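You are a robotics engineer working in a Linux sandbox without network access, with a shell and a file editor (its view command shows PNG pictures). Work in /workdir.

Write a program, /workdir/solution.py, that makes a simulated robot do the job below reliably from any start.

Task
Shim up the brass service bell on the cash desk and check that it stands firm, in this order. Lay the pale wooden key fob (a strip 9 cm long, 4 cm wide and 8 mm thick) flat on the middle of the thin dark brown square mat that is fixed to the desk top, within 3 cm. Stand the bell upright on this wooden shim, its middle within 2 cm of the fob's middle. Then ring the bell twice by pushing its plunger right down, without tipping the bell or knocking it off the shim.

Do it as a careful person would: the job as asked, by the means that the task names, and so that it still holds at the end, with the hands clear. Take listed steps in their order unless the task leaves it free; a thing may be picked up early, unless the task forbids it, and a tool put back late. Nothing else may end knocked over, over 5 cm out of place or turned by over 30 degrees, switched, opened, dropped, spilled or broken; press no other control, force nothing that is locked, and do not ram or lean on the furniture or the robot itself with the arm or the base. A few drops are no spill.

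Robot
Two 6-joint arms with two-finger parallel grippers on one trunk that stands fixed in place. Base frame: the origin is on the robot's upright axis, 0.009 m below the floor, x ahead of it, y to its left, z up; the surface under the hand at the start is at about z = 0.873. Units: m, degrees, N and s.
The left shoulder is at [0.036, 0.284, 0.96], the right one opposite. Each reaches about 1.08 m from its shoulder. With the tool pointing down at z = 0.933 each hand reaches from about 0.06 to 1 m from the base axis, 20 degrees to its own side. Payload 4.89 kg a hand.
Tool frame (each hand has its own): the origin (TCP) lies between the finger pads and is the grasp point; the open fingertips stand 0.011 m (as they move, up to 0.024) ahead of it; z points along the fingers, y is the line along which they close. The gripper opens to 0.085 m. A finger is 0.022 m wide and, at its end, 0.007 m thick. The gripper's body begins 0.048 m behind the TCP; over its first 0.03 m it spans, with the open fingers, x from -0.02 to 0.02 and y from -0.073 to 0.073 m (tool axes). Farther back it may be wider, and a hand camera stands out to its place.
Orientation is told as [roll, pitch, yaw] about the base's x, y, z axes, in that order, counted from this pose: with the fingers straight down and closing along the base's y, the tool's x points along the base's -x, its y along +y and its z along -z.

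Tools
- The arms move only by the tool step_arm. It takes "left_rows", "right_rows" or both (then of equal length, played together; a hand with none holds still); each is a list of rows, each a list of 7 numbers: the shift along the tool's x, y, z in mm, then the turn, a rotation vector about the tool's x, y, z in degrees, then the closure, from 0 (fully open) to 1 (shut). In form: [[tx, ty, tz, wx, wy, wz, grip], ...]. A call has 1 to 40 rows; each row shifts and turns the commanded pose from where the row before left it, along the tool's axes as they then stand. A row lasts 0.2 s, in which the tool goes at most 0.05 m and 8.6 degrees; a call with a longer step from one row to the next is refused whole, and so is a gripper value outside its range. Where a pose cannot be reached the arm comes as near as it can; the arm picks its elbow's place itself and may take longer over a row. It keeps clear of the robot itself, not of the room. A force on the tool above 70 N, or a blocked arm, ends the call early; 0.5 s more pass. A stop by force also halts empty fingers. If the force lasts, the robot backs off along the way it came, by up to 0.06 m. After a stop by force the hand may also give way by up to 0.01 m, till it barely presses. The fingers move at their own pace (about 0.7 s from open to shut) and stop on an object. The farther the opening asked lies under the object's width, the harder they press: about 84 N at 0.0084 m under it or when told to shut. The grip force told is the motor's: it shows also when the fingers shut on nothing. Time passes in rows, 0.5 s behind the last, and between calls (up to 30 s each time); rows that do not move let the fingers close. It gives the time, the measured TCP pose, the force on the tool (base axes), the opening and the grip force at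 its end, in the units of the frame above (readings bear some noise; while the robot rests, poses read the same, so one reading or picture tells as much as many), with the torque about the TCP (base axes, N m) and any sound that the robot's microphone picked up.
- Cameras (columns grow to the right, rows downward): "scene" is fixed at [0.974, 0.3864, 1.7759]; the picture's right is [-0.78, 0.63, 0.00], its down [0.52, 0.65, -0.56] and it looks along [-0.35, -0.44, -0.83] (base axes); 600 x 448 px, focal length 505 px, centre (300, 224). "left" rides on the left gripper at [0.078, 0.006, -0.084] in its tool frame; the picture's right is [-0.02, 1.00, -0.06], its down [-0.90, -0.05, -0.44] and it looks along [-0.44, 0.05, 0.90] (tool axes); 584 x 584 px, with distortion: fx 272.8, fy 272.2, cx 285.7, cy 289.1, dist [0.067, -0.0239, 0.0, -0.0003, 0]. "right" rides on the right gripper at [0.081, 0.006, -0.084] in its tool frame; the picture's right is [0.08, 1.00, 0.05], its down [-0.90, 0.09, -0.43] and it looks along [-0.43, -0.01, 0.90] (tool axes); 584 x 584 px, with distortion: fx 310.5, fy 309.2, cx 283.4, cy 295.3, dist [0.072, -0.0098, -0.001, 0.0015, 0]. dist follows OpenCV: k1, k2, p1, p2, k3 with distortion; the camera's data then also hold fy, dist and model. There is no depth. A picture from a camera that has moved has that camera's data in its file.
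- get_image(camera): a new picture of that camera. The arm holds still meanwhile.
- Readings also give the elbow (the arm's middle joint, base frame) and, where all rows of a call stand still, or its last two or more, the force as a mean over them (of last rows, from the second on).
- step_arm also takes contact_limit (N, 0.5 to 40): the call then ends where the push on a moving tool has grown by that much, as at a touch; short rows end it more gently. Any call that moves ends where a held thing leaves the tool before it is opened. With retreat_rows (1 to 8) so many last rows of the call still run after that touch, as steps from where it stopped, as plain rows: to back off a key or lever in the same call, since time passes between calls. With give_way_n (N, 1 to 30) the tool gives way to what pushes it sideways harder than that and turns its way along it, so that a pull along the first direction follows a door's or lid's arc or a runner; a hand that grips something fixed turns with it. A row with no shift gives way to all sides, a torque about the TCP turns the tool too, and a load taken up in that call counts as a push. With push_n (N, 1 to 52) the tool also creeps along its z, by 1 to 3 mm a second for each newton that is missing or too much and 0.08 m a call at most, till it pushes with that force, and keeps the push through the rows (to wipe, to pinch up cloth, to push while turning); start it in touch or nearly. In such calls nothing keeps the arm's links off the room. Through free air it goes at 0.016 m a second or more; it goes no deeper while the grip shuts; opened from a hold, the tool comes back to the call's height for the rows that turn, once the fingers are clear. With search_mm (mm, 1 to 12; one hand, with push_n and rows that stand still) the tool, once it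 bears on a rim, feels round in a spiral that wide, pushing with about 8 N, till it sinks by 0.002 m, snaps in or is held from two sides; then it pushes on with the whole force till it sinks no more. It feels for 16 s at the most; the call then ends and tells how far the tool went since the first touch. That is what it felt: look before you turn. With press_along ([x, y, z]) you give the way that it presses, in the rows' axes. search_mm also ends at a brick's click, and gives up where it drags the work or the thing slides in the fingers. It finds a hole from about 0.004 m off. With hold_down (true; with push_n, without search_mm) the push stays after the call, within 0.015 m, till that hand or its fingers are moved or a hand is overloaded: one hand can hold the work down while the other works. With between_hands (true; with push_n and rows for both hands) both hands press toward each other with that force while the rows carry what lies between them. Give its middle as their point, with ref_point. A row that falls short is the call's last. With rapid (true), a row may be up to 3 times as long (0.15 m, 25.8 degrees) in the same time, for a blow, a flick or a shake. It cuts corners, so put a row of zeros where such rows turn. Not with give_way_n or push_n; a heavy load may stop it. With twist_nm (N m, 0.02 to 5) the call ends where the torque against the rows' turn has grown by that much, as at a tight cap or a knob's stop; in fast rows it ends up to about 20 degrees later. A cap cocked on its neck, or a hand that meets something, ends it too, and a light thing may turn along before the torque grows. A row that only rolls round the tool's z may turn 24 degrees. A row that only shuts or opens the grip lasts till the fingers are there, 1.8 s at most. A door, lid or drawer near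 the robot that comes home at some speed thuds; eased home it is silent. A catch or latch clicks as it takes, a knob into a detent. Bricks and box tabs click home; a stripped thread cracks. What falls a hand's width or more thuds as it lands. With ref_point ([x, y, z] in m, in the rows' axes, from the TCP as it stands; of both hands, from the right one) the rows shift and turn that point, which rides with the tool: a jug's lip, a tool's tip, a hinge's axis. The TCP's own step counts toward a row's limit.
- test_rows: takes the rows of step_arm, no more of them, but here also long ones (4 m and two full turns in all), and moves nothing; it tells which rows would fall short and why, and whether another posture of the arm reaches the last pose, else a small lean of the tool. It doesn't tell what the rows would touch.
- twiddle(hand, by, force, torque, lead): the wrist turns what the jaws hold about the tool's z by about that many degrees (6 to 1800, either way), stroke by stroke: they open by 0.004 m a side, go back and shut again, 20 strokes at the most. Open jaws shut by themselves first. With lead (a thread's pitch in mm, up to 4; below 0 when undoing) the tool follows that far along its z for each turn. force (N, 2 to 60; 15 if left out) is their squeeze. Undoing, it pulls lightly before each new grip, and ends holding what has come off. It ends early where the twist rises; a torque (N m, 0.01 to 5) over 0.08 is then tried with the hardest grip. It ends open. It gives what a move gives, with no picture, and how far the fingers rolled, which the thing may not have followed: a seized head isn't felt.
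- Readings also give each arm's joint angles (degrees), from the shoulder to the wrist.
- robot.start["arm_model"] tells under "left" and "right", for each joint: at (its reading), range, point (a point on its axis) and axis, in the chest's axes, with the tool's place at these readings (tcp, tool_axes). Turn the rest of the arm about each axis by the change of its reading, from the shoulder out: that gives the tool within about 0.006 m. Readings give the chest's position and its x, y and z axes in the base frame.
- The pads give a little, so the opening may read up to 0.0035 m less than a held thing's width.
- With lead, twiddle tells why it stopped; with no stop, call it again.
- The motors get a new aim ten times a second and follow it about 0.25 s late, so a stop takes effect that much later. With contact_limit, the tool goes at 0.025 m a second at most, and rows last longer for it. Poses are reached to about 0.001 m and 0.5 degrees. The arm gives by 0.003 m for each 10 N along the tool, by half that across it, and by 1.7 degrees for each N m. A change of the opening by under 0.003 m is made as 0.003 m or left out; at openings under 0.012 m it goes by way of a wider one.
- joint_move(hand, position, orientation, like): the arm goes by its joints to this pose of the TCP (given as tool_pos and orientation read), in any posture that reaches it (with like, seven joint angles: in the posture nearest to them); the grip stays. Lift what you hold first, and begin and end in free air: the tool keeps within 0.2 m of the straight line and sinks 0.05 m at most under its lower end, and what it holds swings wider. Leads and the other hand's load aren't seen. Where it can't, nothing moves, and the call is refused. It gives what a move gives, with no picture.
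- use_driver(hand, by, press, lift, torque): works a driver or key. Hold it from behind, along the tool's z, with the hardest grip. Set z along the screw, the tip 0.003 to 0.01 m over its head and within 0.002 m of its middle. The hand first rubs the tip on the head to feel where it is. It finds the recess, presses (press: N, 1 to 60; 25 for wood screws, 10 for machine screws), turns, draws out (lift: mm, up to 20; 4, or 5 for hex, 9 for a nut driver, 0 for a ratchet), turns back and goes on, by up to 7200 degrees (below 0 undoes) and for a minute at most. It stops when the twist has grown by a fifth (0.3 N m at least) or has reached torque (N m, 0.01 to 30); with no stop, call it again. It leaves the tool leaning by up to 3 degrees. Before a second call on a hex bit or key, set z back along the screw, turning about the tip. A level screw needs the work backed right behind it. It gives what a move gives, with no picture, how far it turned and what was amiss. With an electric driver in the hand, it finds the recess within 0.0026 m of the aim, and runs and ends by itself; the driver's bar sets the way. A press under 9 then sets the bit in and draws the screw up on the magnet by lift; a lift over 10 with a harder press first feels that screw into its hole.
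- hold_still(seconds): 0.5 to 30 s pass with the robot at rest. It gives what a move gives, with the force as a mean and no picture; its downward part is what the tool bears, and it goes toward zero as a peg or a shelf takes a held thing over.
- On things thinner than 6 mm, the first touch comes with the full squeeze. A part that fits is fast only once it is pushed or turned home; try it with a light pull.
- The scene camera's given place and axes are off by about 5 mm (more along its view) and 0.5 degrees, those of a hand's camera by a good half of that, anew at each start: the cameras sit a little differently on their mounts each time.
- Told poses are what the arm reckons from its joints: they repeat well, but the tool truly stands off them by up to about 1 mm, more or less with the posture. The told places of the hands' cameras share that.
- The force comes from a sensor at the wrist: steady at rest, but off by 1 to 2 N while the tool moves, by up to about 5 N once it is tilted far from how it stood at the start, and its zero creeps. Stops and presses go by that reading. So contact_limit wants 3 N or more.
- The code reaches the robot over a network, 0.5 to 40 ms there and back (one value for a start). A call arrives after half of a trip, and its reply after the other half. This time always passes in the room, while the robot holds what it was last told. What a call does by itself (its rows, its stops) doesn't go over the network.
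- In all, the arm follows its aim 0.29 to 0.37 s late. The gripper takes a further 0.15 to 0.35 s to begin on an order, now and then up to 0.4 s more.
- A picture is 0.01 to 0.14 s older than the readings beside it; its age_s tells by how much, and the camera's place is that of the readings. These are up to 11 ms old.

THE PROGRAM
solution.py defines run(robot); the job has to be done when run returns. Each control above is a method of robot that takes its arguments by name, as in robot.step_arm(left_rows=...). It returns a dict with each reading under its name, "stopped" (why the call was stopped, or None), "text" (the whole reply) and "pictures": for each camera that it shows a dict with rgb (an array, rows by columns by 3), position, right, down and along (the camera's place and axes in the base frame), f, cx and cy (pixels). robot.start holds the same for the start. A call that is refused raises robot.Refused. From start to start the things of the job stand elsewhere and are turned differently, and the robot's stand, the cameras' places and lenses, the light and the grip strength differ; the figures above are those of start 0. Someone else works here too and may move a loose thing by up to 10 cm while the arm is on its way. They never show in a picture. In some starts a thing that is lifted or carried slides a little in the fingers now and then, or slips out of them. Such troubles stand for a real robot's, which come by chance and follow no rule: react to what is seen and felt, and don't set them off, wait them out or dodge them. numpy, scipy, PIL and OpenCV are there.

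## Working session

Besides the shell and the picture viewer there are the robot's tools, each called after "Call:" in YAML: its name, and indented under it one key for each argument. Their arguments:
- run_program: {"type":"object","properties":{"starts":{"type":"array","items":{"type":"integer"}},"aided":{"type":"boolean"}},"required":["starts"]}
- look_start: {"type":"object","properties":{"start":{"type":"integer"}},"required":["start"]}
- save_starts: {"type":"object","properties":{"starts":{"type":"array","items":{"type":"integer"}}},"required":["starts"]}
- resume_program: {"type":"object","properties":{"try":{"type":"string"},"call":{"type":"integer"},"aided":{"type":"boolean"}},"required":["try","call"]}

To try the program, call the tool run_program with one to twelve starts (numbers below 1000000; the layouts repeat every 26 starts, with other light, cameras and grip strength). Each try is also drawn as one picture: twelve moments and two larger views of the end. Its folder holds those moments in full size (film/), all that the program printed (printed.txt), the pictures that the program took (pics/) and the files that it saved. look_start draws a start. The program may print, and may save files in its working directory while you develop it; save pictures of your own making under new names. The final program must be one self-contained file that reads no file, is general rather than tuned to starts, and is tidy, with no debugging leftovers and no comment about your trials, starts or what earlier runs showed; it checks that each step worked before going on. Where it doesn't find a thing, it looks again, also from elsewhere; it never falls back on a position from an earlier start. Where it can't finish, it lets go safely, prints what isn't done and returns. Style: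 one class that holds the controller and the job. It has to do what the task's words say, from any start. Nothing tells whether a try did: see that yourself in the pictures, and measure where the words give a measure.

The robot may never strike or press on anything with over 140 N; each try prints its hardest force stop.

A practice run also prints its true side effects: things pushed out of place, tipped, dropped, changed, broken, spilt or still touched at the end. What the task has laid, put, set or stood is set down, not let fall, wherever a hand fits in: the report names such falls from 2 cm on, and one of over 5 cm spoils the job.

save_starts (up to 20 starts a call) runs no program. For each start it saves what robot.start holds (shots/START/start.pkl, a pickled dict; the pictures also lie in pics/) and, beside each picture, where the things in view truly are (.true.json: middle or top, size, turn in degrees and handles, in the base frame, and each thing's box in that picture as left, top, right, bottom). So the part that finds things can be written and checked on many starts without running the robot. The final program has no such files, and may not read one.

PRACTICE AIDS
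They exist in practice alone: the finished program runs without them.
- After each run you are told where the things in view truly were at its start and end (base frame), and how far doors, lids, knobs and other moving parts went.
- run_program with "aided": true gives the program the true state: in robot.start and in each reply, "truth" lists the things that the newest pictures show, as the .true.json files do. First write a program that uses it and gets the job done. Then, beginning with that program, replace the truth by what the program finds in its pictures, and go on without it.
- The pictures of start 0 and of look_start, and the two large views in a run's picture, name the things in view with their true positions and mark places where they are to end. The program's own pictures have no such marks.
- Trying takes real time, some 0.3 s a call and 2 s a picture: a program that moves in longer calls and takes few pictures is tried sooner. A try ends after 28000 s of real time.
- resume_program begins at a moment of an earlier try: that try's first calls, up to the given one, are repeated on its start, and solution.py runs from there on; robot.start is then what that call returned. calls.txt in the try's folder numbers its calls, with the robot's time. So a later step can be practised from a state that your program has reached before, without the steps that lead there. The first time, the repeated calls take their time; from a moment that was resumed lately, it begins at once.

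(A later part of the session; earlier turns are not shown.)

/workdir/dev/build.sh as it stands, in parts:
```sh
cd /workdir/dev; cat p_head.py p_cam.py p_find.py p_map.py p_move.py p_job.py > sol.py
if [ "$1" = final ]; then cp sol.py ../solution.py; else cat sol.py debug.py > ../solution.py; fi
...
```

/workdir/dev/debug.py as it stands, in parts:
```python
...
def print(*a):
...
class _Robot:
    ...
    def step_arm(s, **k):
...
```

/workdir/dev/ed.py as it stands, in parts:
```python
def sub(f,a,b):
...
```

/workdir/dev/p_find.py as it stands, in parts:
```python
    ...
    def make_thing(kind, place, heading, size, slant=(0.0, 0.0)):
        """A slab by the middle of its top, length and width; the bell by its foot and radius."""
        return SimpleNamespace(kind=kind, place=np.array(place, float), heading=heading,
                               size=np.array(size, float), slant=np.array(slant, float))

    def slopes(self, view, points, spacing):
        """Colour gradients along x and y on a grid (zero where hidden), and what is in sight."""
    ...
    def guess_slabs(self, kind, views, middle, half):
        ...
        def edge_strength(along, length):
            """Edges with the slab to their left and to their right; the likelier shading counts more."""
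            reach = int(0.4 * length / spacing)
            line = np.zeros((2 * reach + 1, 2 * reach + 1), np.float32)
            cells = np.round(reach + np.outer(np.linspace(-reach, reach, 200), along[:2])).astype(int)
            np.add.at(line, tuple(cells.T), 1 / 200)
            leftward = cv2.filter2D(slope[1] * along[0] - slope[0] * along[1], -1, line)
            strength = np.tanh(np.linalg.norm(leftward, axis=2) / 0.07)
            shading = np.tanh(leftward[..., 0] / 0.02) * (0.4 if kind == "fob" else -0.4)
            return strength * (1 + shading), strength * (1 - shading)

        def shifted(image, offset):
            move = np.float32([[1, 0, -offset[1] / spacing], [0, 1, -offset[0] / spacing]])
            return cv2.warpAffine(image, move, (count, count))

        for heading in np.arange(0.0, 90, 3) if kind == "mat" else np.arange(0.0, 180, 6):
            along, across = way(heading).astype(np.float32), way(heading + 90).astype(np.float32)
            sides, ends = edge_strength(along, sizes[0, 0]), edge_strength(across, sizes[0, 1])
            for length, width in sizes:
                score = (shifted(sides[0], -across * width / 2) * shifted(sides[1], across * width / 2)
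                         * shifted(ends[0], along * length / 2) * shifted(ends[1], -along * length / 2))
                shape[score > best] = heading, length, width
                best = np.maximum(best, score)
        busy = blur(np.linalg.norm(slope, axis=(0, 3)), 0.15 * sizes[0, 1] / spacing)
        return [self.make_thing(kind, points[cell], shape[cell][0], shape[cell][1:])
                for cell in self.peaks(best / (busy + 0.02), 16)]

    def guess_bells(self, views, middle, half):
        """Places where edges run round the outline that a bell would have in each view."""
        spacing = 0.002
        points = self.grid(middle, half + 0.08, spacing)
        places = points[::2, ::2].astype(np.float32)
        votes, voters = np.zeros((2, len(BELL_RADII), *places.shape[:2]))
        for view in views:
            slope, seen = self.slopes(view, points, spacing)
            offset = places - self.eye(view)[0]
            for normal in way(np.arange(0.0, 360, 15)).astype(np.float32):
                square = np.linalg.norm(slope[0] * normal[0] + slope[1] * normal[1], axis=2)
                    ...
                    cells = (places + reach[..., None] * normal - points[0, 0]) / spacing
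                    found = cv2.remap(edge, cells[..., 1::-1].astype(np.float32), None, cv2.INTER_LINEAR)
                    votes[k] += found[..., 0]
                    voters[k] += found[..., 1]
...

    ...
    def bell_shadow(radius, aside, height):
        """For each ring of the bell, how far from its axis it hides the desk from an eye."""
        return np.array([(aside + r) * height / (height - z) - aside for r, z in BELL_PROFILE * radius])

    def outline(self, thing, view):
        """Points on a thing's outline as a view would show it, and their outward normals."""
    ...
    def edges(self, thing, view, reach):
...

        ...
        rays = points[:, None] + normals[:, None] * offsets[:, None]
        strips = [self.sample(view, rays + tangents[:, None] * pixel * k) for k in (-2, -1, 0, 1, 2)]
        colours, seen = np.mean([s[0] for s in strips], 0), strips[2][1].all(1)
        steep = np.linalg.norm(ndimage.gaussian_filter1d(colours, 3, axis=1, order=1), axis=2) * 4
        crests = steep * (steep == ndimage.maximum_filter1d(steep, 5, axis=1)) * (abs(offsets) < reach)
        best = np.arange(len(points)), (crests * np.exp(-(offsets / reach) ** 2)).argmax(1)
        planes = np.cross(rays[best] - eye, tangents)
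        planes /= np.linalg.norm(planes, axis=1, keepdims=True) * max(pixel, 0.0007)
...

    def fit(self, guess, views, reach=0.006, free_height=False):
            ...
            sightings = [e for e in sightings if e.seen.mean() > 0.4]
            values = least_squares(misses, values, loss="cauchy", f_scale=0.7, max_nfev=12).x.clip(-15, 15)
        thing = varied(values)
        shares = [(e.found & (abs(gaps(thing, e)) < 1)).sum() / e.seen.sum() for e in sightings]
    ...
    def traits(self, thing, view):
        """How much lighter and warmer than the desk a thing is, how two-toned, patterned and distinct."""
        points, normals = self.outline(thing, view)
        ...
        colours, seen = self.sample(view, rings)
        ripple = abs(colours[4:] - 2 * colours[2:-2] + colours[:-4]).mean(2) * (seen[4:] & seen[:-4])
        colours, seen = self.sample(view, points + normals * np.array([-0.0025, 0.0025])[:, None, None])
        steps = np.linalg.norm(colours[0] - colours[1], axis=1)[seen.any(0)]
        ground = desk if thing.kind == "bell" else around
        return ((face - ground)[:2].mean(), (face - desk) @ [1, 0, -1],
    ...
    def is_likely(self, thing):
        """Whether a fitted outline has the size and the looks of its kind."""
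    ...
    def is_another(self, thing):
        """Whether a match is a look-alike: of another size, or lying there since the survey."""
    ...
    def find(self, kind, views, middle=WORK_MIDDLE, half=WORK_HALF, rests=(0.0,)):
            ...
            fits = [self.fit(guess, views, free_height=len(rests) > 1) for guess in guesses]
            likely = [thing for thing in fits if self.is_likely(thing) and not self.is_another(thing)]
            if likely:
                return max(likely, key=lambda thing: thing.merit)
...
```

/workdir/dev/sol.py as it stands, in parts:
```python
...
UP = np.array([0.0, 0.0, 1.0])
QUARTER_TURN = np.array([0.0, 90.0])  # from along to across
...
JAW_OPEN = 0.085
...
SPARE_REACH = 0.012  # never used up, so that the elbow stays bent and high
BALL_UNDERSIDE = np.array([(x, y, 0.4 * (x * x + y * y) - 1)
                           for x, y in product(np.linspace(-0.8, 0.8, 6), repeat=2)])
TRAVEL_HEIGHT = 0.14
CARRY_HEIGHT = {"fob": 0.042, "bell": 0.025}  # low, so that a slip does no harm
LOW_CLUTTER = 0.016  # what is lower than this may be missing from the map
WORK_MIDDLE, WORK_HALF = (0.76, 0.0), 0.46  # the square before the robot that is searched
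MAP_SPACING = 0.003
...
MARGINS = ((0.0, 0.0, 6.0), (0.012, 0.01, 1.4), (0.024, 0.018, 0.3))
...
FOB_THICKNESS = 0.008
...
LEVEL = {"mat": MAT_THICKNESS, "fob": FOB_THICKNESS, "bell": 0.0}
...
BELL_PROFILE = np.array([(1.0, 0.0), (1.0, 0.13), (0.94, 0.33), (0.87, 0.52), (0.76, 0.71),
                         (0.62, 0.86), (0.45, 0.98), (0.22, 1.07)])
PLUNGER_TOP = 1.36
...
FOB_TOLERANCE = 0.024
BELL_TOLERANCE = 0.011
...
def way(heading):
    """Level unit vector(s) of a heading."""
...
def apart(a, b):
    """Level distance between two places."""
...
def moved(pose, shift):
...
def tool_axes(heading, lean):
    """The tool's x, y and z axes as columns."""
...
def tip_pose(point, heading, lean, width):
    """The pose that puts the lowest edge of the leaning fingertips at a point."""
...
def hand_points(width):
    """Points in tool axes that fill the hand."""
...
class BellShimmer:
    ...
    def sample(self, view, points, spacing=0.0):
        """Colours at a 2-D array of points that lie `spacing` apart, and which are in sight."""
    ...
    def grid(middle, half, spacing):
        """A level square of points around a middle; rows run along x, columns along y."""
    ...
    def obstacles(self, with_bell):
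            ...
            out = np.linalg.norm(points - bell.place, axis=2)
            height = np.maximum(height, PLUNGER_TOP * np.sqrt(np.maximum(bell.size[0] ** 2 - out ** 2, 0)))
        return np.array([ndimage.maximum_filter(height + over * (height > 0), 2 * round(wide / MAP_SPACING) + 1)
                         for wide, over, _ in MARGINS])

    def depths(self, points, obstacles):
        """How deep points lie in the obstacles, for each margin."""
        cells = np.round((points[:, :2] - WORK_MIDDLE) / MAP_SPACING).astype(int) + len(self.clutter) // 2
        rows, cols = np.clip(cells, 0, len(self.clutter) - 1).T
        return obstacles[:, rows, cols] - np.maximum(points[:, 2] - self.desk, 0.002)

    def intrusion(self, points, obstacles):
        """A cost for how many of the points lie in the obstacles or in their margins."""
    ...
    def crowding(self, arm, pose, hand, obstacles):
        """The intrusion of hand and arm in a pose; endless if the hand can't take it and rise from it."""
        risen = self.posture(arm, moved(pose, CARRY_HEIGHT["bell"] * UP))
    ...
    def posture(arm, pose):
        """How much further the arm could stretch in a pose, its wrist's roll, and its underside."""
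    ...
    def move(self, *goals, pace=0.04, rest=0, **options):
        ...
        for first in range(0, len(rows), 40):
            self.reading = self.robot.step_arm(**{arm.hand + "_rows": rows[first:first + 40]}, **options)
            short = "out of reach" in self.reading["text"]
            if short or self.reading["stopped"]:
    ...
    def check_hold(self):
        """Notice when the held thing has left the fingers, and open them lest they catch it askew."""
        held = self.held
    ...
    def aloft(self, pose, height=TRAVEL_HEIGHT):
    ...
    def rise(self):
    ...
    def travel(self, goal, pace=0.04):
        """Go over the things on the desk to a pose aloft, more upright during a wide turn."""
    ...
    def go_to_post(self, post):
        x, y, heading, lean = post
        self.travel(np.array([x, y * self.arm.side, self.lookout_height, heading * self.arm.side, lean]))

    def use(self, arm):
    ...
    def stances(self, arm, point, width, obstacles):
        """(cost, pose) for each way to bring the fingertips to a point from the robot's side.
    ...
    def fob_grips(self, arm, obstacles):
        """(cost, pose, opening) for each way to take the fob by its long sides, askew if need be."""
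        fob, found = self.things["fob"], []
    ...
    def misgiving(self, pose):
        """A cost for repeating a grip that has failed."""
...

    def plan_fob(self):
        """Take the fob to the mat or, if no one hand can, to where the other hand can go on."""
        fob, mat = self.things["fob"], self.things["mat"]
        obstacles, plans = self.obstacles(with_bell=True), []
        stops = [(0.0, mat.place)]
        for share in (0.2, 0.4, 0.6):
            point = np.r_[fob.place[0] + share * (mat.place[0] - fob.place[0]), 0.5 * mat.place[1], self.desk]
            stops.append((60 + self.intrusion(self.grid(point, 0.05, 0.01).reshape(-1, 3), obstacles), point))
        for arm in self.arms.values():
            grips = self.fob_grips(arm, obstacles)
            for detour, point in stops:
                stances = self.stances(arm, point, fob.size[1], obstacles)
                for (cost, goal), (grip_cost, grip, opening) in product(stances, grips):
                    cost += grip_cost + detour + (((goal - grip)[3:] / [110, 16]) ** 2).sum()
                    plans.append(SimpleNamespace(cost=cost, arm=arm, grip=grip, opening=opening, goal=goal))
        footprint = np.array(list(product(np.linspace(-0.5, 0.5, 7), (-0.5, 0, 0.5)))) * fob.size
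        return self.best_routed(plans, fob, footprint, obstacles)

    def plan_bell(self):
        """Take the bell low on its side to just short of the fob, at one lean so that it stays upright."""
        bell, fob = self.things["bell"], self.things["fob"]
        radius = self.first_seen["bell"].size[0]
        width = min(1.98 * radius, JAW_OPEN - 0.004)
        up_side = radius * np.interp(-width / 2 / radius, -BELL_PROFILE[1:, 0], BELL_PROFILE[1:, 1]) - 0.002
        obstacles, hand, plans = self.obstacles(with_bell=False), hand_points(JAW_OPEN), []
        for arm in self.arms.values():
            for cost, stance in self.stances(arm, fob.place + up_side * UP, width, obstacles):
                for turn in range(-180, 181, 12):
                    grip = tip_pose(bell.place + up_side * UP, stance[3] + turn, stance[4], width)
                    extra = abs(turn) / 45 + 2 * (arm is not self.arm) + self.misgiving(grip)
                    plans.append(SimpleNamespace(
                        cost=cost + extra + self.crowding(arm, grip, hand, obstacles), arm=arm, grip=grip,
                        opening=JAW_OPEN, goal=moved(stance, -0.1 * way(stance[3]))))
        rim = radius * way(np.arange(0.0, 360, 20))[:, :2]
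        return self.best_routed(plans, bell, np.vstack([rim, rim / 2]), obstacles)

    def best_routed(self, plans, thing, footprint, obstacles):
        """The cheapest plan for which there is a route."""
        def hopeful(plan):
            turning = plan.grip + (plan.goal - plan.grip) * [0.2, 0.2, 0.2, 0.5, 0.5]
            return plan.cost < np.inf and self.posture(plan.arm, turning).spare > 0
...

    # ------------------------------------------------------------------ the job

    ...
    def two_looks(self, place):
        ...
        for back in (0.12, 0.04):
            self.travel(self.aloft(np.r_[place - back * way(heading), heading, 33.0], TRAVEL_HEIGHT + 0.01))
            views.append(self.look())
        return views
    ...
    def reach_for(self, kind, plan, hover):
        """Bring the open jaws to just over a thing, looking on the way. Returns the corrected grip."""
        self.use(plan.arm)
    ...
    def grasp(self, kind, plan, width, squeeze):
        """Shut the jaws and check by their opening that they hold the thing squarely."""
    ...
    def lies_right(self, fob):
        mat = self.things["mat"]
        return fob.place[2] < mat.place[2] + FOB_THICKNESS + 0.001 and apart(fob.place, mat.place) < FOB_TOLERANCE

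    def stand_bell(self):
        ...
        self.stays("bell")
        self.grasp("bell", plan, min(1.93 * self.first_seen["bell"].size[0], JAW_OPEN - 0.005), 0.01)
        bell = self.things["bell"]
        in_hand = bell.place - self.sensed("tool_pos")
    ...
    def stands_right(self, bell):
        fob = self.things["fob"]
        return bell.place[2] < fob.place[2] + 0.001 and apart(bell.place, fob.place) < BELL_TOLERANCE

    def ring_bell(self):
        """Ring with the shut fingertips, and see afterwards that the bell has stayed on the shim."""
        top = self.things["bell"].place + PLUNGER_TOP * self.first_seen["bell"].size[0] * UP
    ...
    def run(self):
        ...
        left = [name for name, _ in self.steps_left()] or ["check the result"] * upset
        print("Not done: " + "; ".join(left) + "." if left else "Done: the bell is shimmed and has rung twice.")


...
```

```bash
cd /workdir/dev; mkdir -p bak3; cp p_*.py bak3/; python3 - <<'E'
from ed import sub
f='p_find.py'
sub(f,'''"""Edges with the slab to their left and to their right; the likelier shading counts more."""''','''"""Edges with the slab to their left and right; the likelier shading counts more."""''')
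sub(f,'''            cells = np.round(reach + np.outer(np.linspace(-reach, reach, 200), along[:2])).astype(int)
            np.add.at(line, tuple(cells.T), 1 / 200)
''','''            cells = np.round(reach + np.outer(along[:2], np.linspace(-reach, reach, 200)))
            np.add.at(line, tuple(cells.astype(int)), 1 / 200)
''')
sub(f,'''                score = (shifted(sides[0], -across * width / 2) * shifted(sides[1], across * width / 2)
                         * shifted(ends[0], along * length / 2) * shifted(ends[1], -along * length / 2))
''','''                to_side, to_end = across * width / 2, along * length / 2
                score = (shifted(sides[0], -to_side) * shifted(sides[1], to_side)
                         * shifted(ends[0], to_end) * shifted(ends[1], -to_end))
''')
sub(f,'''                    found = cv2.remap(edge, cells[..., 1::-1].astype(np.float32), None, cv2.INTER_LINEAR)
''','''                    cells = cells[..., 1::-1].astype(np.float32)
                    found = cv2.remap(edge, cells, None, cv2.INTER_LINEAR)
''')
sub(f,'''        return np.array([(aside + r) * height / (height - z) - aside for r, z in BELL_PROFILE * radius])
''','''        return np.array([(aside + r) * height / (height - z) - aside
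                         for r, z in BELL_PROFILE * radius])
''')
sub(f,'''        strips = [self.sample(view, rays + tangents[:, None] * pixel * k) for k in (-2, -1, 0, 1, 2)]
''','''        strips = [self.sample(view, rays + tangents[:, None] * pixel * k) for k in range(-2, 3)]
''')
sub(f,'''        crests = steep * (steep == ndimage.maximum_filter1d(steep, 5, axis=1)) * (abs(offsets) < reach)
''','''        crests = steep * (steep == ndimage.maximum_filter1d(steep, 5, axis=1))
        crests *= abs(offsets) < reach
''')
sub(f,'''            values = least_squares(misses, values, loss="cauchy", f_scale=0.7, max_nfev=12).x.clip(-15, 15)
''','''            result = least_squares(misses, values, loss="cauchy", f_scale=0.7, max_nfev=12)
            values = result.x.clip(-15, 15)
''')
sub(f,'''"""How much lighter and warmer than the desk a thing is, how two-toned, patterned and distinct."""''','''"""How light and warm a thing is for its ground, how two-toned, patterned and distinct."""''')
sub(f,'''        ripple = abs(colours[4:] - 2 * colours[2:-2] + colours[:-4]).mean(2) * (seen[4:] & seen[:-4])
        colours, seen = self.sample(view, points + normals * np.array([-0.0025, 0.0025])[:, None, None])
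''','''        ripple = abs(colours[4:] - 2 * colours[2:-2] + colours[:-4]).mean(2)
        ripple *= seen[4:] & seen[:-4]
        colours, seen = self.sample(view, points + 0.0025 * np.stack([-normals, normals]))
''')
sub(f,'''            likely = [thing for thing in fits if self.is_likely(thing) and not self.is_another(thing)]
''','''            likely = [fit for fit in fits if self.is_likely(fit) and not self.is_another(fit)]
''')
f='p_map.py'
sub(f,'''            height = np.maximum(height, PLUNGER_TOP * np.sqrt(np.maximum(bell.size[0] ** 2 - out ** 2, 0)))
        return np.array([ndimage.maximum_filter(height + over * (height > 0), 2 * round(wide / MAP_SPACING) + 1)
                         for wide, over, _ in MARGINS])
''','''            dome = PLUNGER_TOP * np.sqrt(np.maximum(bell.size[0] ** 2 - out ** 2, 0))
            height = np.maximum(height, dome)
        return np.array([
            ndimage.maximum_filter(height + over * (height > 0), 2 * round(wide / MAP_SPACING) + 1)
            for wide, over, _ in MARGINS])
''')
sub(f,'''        cells = np.round((points[:, :2] - WORK_MIDDLE) / MAP_SPACING).astype(int) + len(self.clutter) // 2
        rows, cols = np.clip(cells, 0, len(self.clutter) - 1).T
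''','''        cells = np.round((points[:, :2] - WORK_MIDDLE) / MAP_SPACING).astype(int)
        rows, cols = np.clip(cells + len(self.clutter) // 2, 0, len(self.clutter) - 1).T
''')
sub(f,'''"""The intrusion of hand and arm in a pose; endless if the hand can't take it and rise from it."""''','''"""The intrusion of hand and arm in a pose; endless if they can't take it and rise."""''')
f='p_move.py'
sub(f,'''        return SimpleNamespace(
            spare=arm.upper + arm.fore - span, roll=180 + arm.side * turn,
            underside=arm.shoulder + np.vstack([at + radius * BALL_UNDERSIDE for at, radius in balls]))
''','''        underside = np.vstack([at + radius * BALL_UNDERSIDE for at, radius in balls])
        return SimpleNamespace(spare=arm.upper + arm.fore - span, roll=180 + arm.side * turn,
                               underside=arm.shoulder + underside)
''')
sub(f,'''            self.reading = self.robot.step_arm(**{arm.hand + "_rows": rows[first:first + 40]}, **options)
''','''            batch = {arm.hand + "_rows": rows[first:first + 40]}
            self.reading = self.robot.step_arm(**batch, **options)
''')
sub(f,'''"""Notice when the held thing has left the fingers, and open them lest they catch it askew."""''','''"""Notice when the held thing has left the jaws; open them lest they catch it askew."""''')
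sub(f,'''        self.travel(np.array([x, y * self.arm.side, self.lookout_height, heading * self.arm.side, lean]))
''','''        side = self.arm.side
        self.travel(np.array([x, side * y, self.lookout_height, side * heading, lean]))
''')
f='p_job.py'
sub(f,'''"""(cost, pose, opening) for each way to take the fob by its long sides, askew if need be."""''','''"""(cost, pose, opening) for each way to take the fob by its long sides, also askew."""''')
s=open(f).read()
a=s.index('    def plan_fob'); b=s.index('    # ------------------------------------------------------------------ the job')
s=s[:a]+'''    def plan_fob(self):
        """Take the fob to the mat or, if no one grip can, to where another grip can go on."""
        fob, mat = self.things["fob"], self.things["mat"]
        obstacles, plans = self.obstacles(with_bell=True), []
        stops = [(0.0, mat.place)]
        for x in np.linspace(fob.place[0], mat.place[0], 6)[1:4]:
            point = np.array([x, mat.place[1] / 2, self.desk])
            ground = self.grid(point, 0.05, 0.01).reshape(-1, 3)
            stops.append((60 + 3 * self.intrusion(ground, obstacles), point))
        for arm in self.arms.values():
            goals = [(detour + cost, goal) for detour, point in stops
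                     for cost, goal in self.stances(arm, point, fob.size[1], obstacles)]
            for cost, grip, opening in self.fob_grips(arm, obstacles):
                for goal_cost, goal in goals:
                    change = ((goal[3] - grip[3]) / 110) ** 2 + ((goal[4] - grip[4]) / 16) ** 2
                    plans.append(SimpleNamespace(cost=cost + goal_cost + change, arm=arm,
                                                 grip=grip, opening=opening, goal=goal))
        footprint = np.array(list(product(np.linspace(-0.5, 0.5, 7), (-0.5, 0, 0.5)))) * fob.size
        return self.best_routed(plans, fob, footprint, obstacles)

    def plan_bell(self):
        """Take the bell, low on its dome, to just short of the fob. One lean keeps it upright."""
        bell, fob = self.things["bell"], self.things["fob"]
        radius = self.first_seen["bell"].size[0]
        width = min(1.98 * radius, JAW_OPEN - 0.004)
        up_dome = UP * (np.interp(width / 2, *radius * BELL_PROFILE[:0:-1].T) - 0.002)
        obstacles, hand, plans = self.obstacles(with_bell=False), hand_points(JAW_OPEN), []
        for arm in self.arms.values():
            for goal_cost, stance in self.stances(arm, fob.place + up_dome, width, obstacles):
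                goal = moved(stance, -0.1 * way(stance[3]))
                for turn in range(-180, 181, 12):
                    grip = tip_pose(bell.place + up_dome, stance[3] + turn, stance[4], width)
                    cost = (goal_cost + self.crowding(arm, grip, hand, obstacles) + abs(turn) / 45
                            + 2 * (arm is not self.arm) + self.misgiving(grip))
                    plans.append(SimpleNamespace(cost=cost, arm=arm, grip=grip,
                                                 opening=JAW_OPEN, goal=goal))
        rim = radius * way(np.arange(0.0, 360, 20))[:, :2]
        return self.best_routed(plans, bell, np.vstack([rim, rim / 2]), obstacles)

    def best_routed(self, plans, thing, footprint, obstacles):
        """The cheapest plan for which there is a route."""
        def hopeful(plan):
            turning = plan.grip + (plan.goal - plan.grip) * [0.2, 0.2, 0.2, 0.5, 0.5]
            return plan.cost < np.inf and self.posture(plan.arm, turning).spare > 0

        foot = thing.place - LEVEL[thing.kind] * UP
        for plan in islice(filter(hopeful, sorted(plans, key=lambda plan: plan.cost)), 40):
            load = foot + footprint @ way(plan.grip[3] + QUARTER_TURN)
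            load = (load - plan.grip[:3]) @ tool_axes(*plan.grip[3:])
            plan.route = self.route(plan, load, CARRY_HEIGHT[thing.kind], obstacles)
            if plan.route is not None:
                return plan
        raise RuntimeError(f"no hand can take the {thing.kind} to its place")

    def route(self, plan, load, height, obstacles):
        """Poses that carry a load (points in tool axes) low, round the clutter if they can."""
        shift, turn = np.split(plan.goal - plan.grip, [3])
        hand = np.vstack([hand_points(plan.opening), load])
        shares = np.linspace(0, 1, int(max(np.linalg.norm(shift) / 0.02, abs(turn[0]) / 8)) + 2)
        best, best_cost = None, np.inf
        for bow, bend, haste in product(np.linspace(-0.3, 0.3, 9), (-0.1, 0.0, 0.1), (1.1, 2.5)):
            aside = bow * np.sin(np.pi * shares) + bend * np.sin(2 * np.pi * shares)
            curve = np.outer(shares, shift) + np.outer(aside, np.cross(UP, shift))
            poses = plan.grip + np.c_[curve, np.outer(np.minimum(haste * shares, 1), turn)]
            points = [pose[:3] + hand @ tool_axes(*pose[3:]).T for pose in poses]
            depths = [max(self.depths(at, obstacles)[1].max() - LOW_CLUTTER,
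                          self.desk - at[:, 2].min()) for at in points]
            lifts = np.maximum(ndimage.maximum_filter1d(depths, 3) + height, 0.015)
            poses[:, 2] += lifts
            tolls = [1 + 60 * lift + 0.5 * self.intrusion(at + lift * UP, obstacles)
                     + 0.1 * self.intrusion(at[-len(load):], obstacles)
                     for at, lift in zip(points, lifts)]
            cost = np.linalg.norm(np.gradient(poses[:, :3], axis=0), axis=1) @ tolls
            if cost < best_cost and all(self.posture(plan.arm, pose).spare > SPARE_REACH / 2
                                        for pose in poses):
                best, best_cost = poses, cost
        return best

'''+s[b:]
open(f,'w').write(s)
sub(f,'''            self.travel(self.aloft(np.r_[place - back * way(heading), heading, 33.0], TRAVEL_HEIGHT + 0.01))
''','''            pose = np.r_[place - back * way(heading), heading, 33.0]
            self.travel(self.aloft(pose, TRAVEL_HEIGHT + 0.01))
''')
sub(f,'''"""Bring the open jaws to just over a thing, looking on the way. Returns the corrected grip."""''','''"""Bring the open jaws just over a thing, looking on the way. Returns the grip pose."""''')
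sub(f,'''        return fob.place[2] < mat.place[2] + FOB_THICKNESS + 0.001 and apart(fob.place, mat.place) < FOB_TOLERANCE
''','''        flat = fob.place[2] < mat.place[2] + FOB_THICKNESS + 0.001
        return flat and apart(fob.place, mat.place) < FOB_TOLERANCE
''')
sub(f,'''        self.grasp("bell", plan, min(1.93 * self.first_seen["bell"].size[0], JAW_OPEN - 0.005), 0.01)
''','''        width = min(1.93 * self.first_seen["bell"].size[0], JAW_OPEN - 0.005)
        self.grasp("bell", plan, width, 0.01)
''')
sub(f,'''        return bell.place[2] < fob.place[2] + 0.001 and apart(bell.place, fob.place) < BELL_TOLERANCE
''','''        seated = bell.place[2] < fob.place[2] + 0.001
        return seated and apart(bell.place, fob.place) < BELL_TOLERANCE
''')
sub(f,'''"""Ring with the shut fingertips, and see afterwards that the bell has stayed on the shim."""''','''"""Ring with the shut fingertips, then see that the bell has stayed on the shim."""''')
sub(f,'''        print("Not done: " + "; ".join(left) + "." if left else "Done: the bell is shimmed and has rung twice.")
''','''        if left:
            print("Not done: " + "; ".join(left) + ".")
        else:
            print("Done: the bell is shimmed and has rung twice.")
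''')
E
awk 'length>100{print FILENAME":"FNR":"$0}' p_*.py; sh build.sh; python3 t6.py '010_start33' '010_start39' '010_start8' '010_start29'; python3 - <<'E'
import ast,re
s=open('/workdir/dev/sol.py').read();t=ast.parse(s)
names=[n.name for n in ast.walk(t) if isinstance(n,ast.FunctionDef)]+re.findall(r'^([A-Z_]+)\b',s,re.M)
print([n for n in names if len(re.findall(r'\b'+n+r'\b',s))<2])
for f in ast.walk(t):
    if isinstance(f,ast.FunctionDef):
        st={n.id for n in ast.walk(f) if isinstance(n,ast.Name) and isinstance(n.ctx,ast.Store)}|{a.arg for a in f.args.args};ld={n.id for n in ast.walk(f) if isinstance(n,ast.Name) and isinstance(n.ctx,ast.Load)}
        if st-ld-{'_'}: print(f.name,st-ld)
E
```

```text
33 2.7 0.3 | left 10.1 [-125.   24.] [-33.  45.] 0.049 [4 7 7 5 6 6 7 7 7 7 6 6 6] | left 5.2 [-37.  45.] [-25.  45.] 0.085 [2 3 3 3 3]
39 2.9 0.2 | right 17.5 [191.  24.] [25. 45.] 0.063 [ 9 10 10  7  6  6  6  6  6  6  6  6  6  6] | right 12.0 [73. 48.] [25. 48.] 0.085 [3 3 3 3 3]
8 2.8 0.9 | left 9.6 [-136.    6.] [-30.  24.] 0.048 [9 9 9 5 5 5 5 5 5 5 6 6 6] | left 3.3 [-126.   27.] [-30.  27.] 0.085 [3 3 3 3 3 3 3]
29 2.9 1.2 | left 10.5 [-138.   18.] [-36.  27.] 0.048 [ 9 10 10 10  5  5  5  5  5  5  5  5] | left 0.4 [-36.  30.] [-36.  30.] 0.085 [2 3 3 3 3]
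['__init__']
```

```bash
cd /workdir/dev && sh build.sh && wc -l ../solution.py p_*.py && cat build.sh && ls ../runs | tail -20
```

```text
  1164 ../solution.py
   125 p_cam.py
   223 p_find.py
   146 p_head.py
   398 p_job.py
    70 p_map.py
   152 p_move.py
  2278 total
cd /workdir/dev; cat p_head.py p_cam.py p_find.py p_map.py p_move.py p_job.py > sol.py
if [ "$1" = final ]; then cp sol.py ../solution.py; else cat sol.py debug.py > ../solution.py; fi
python3 -m py_compile ../solution.py; rm -rf ../__pycache__
009_start5
009_start6
009_start9
010_start13
010_start27
010_start29
010_start33
010_start34
010_start39
010_start41
010_start60
010_start65
010_start8
011_start10
011_start14
012_start10
012_start14
013_start4
013_start7
013_start9
```

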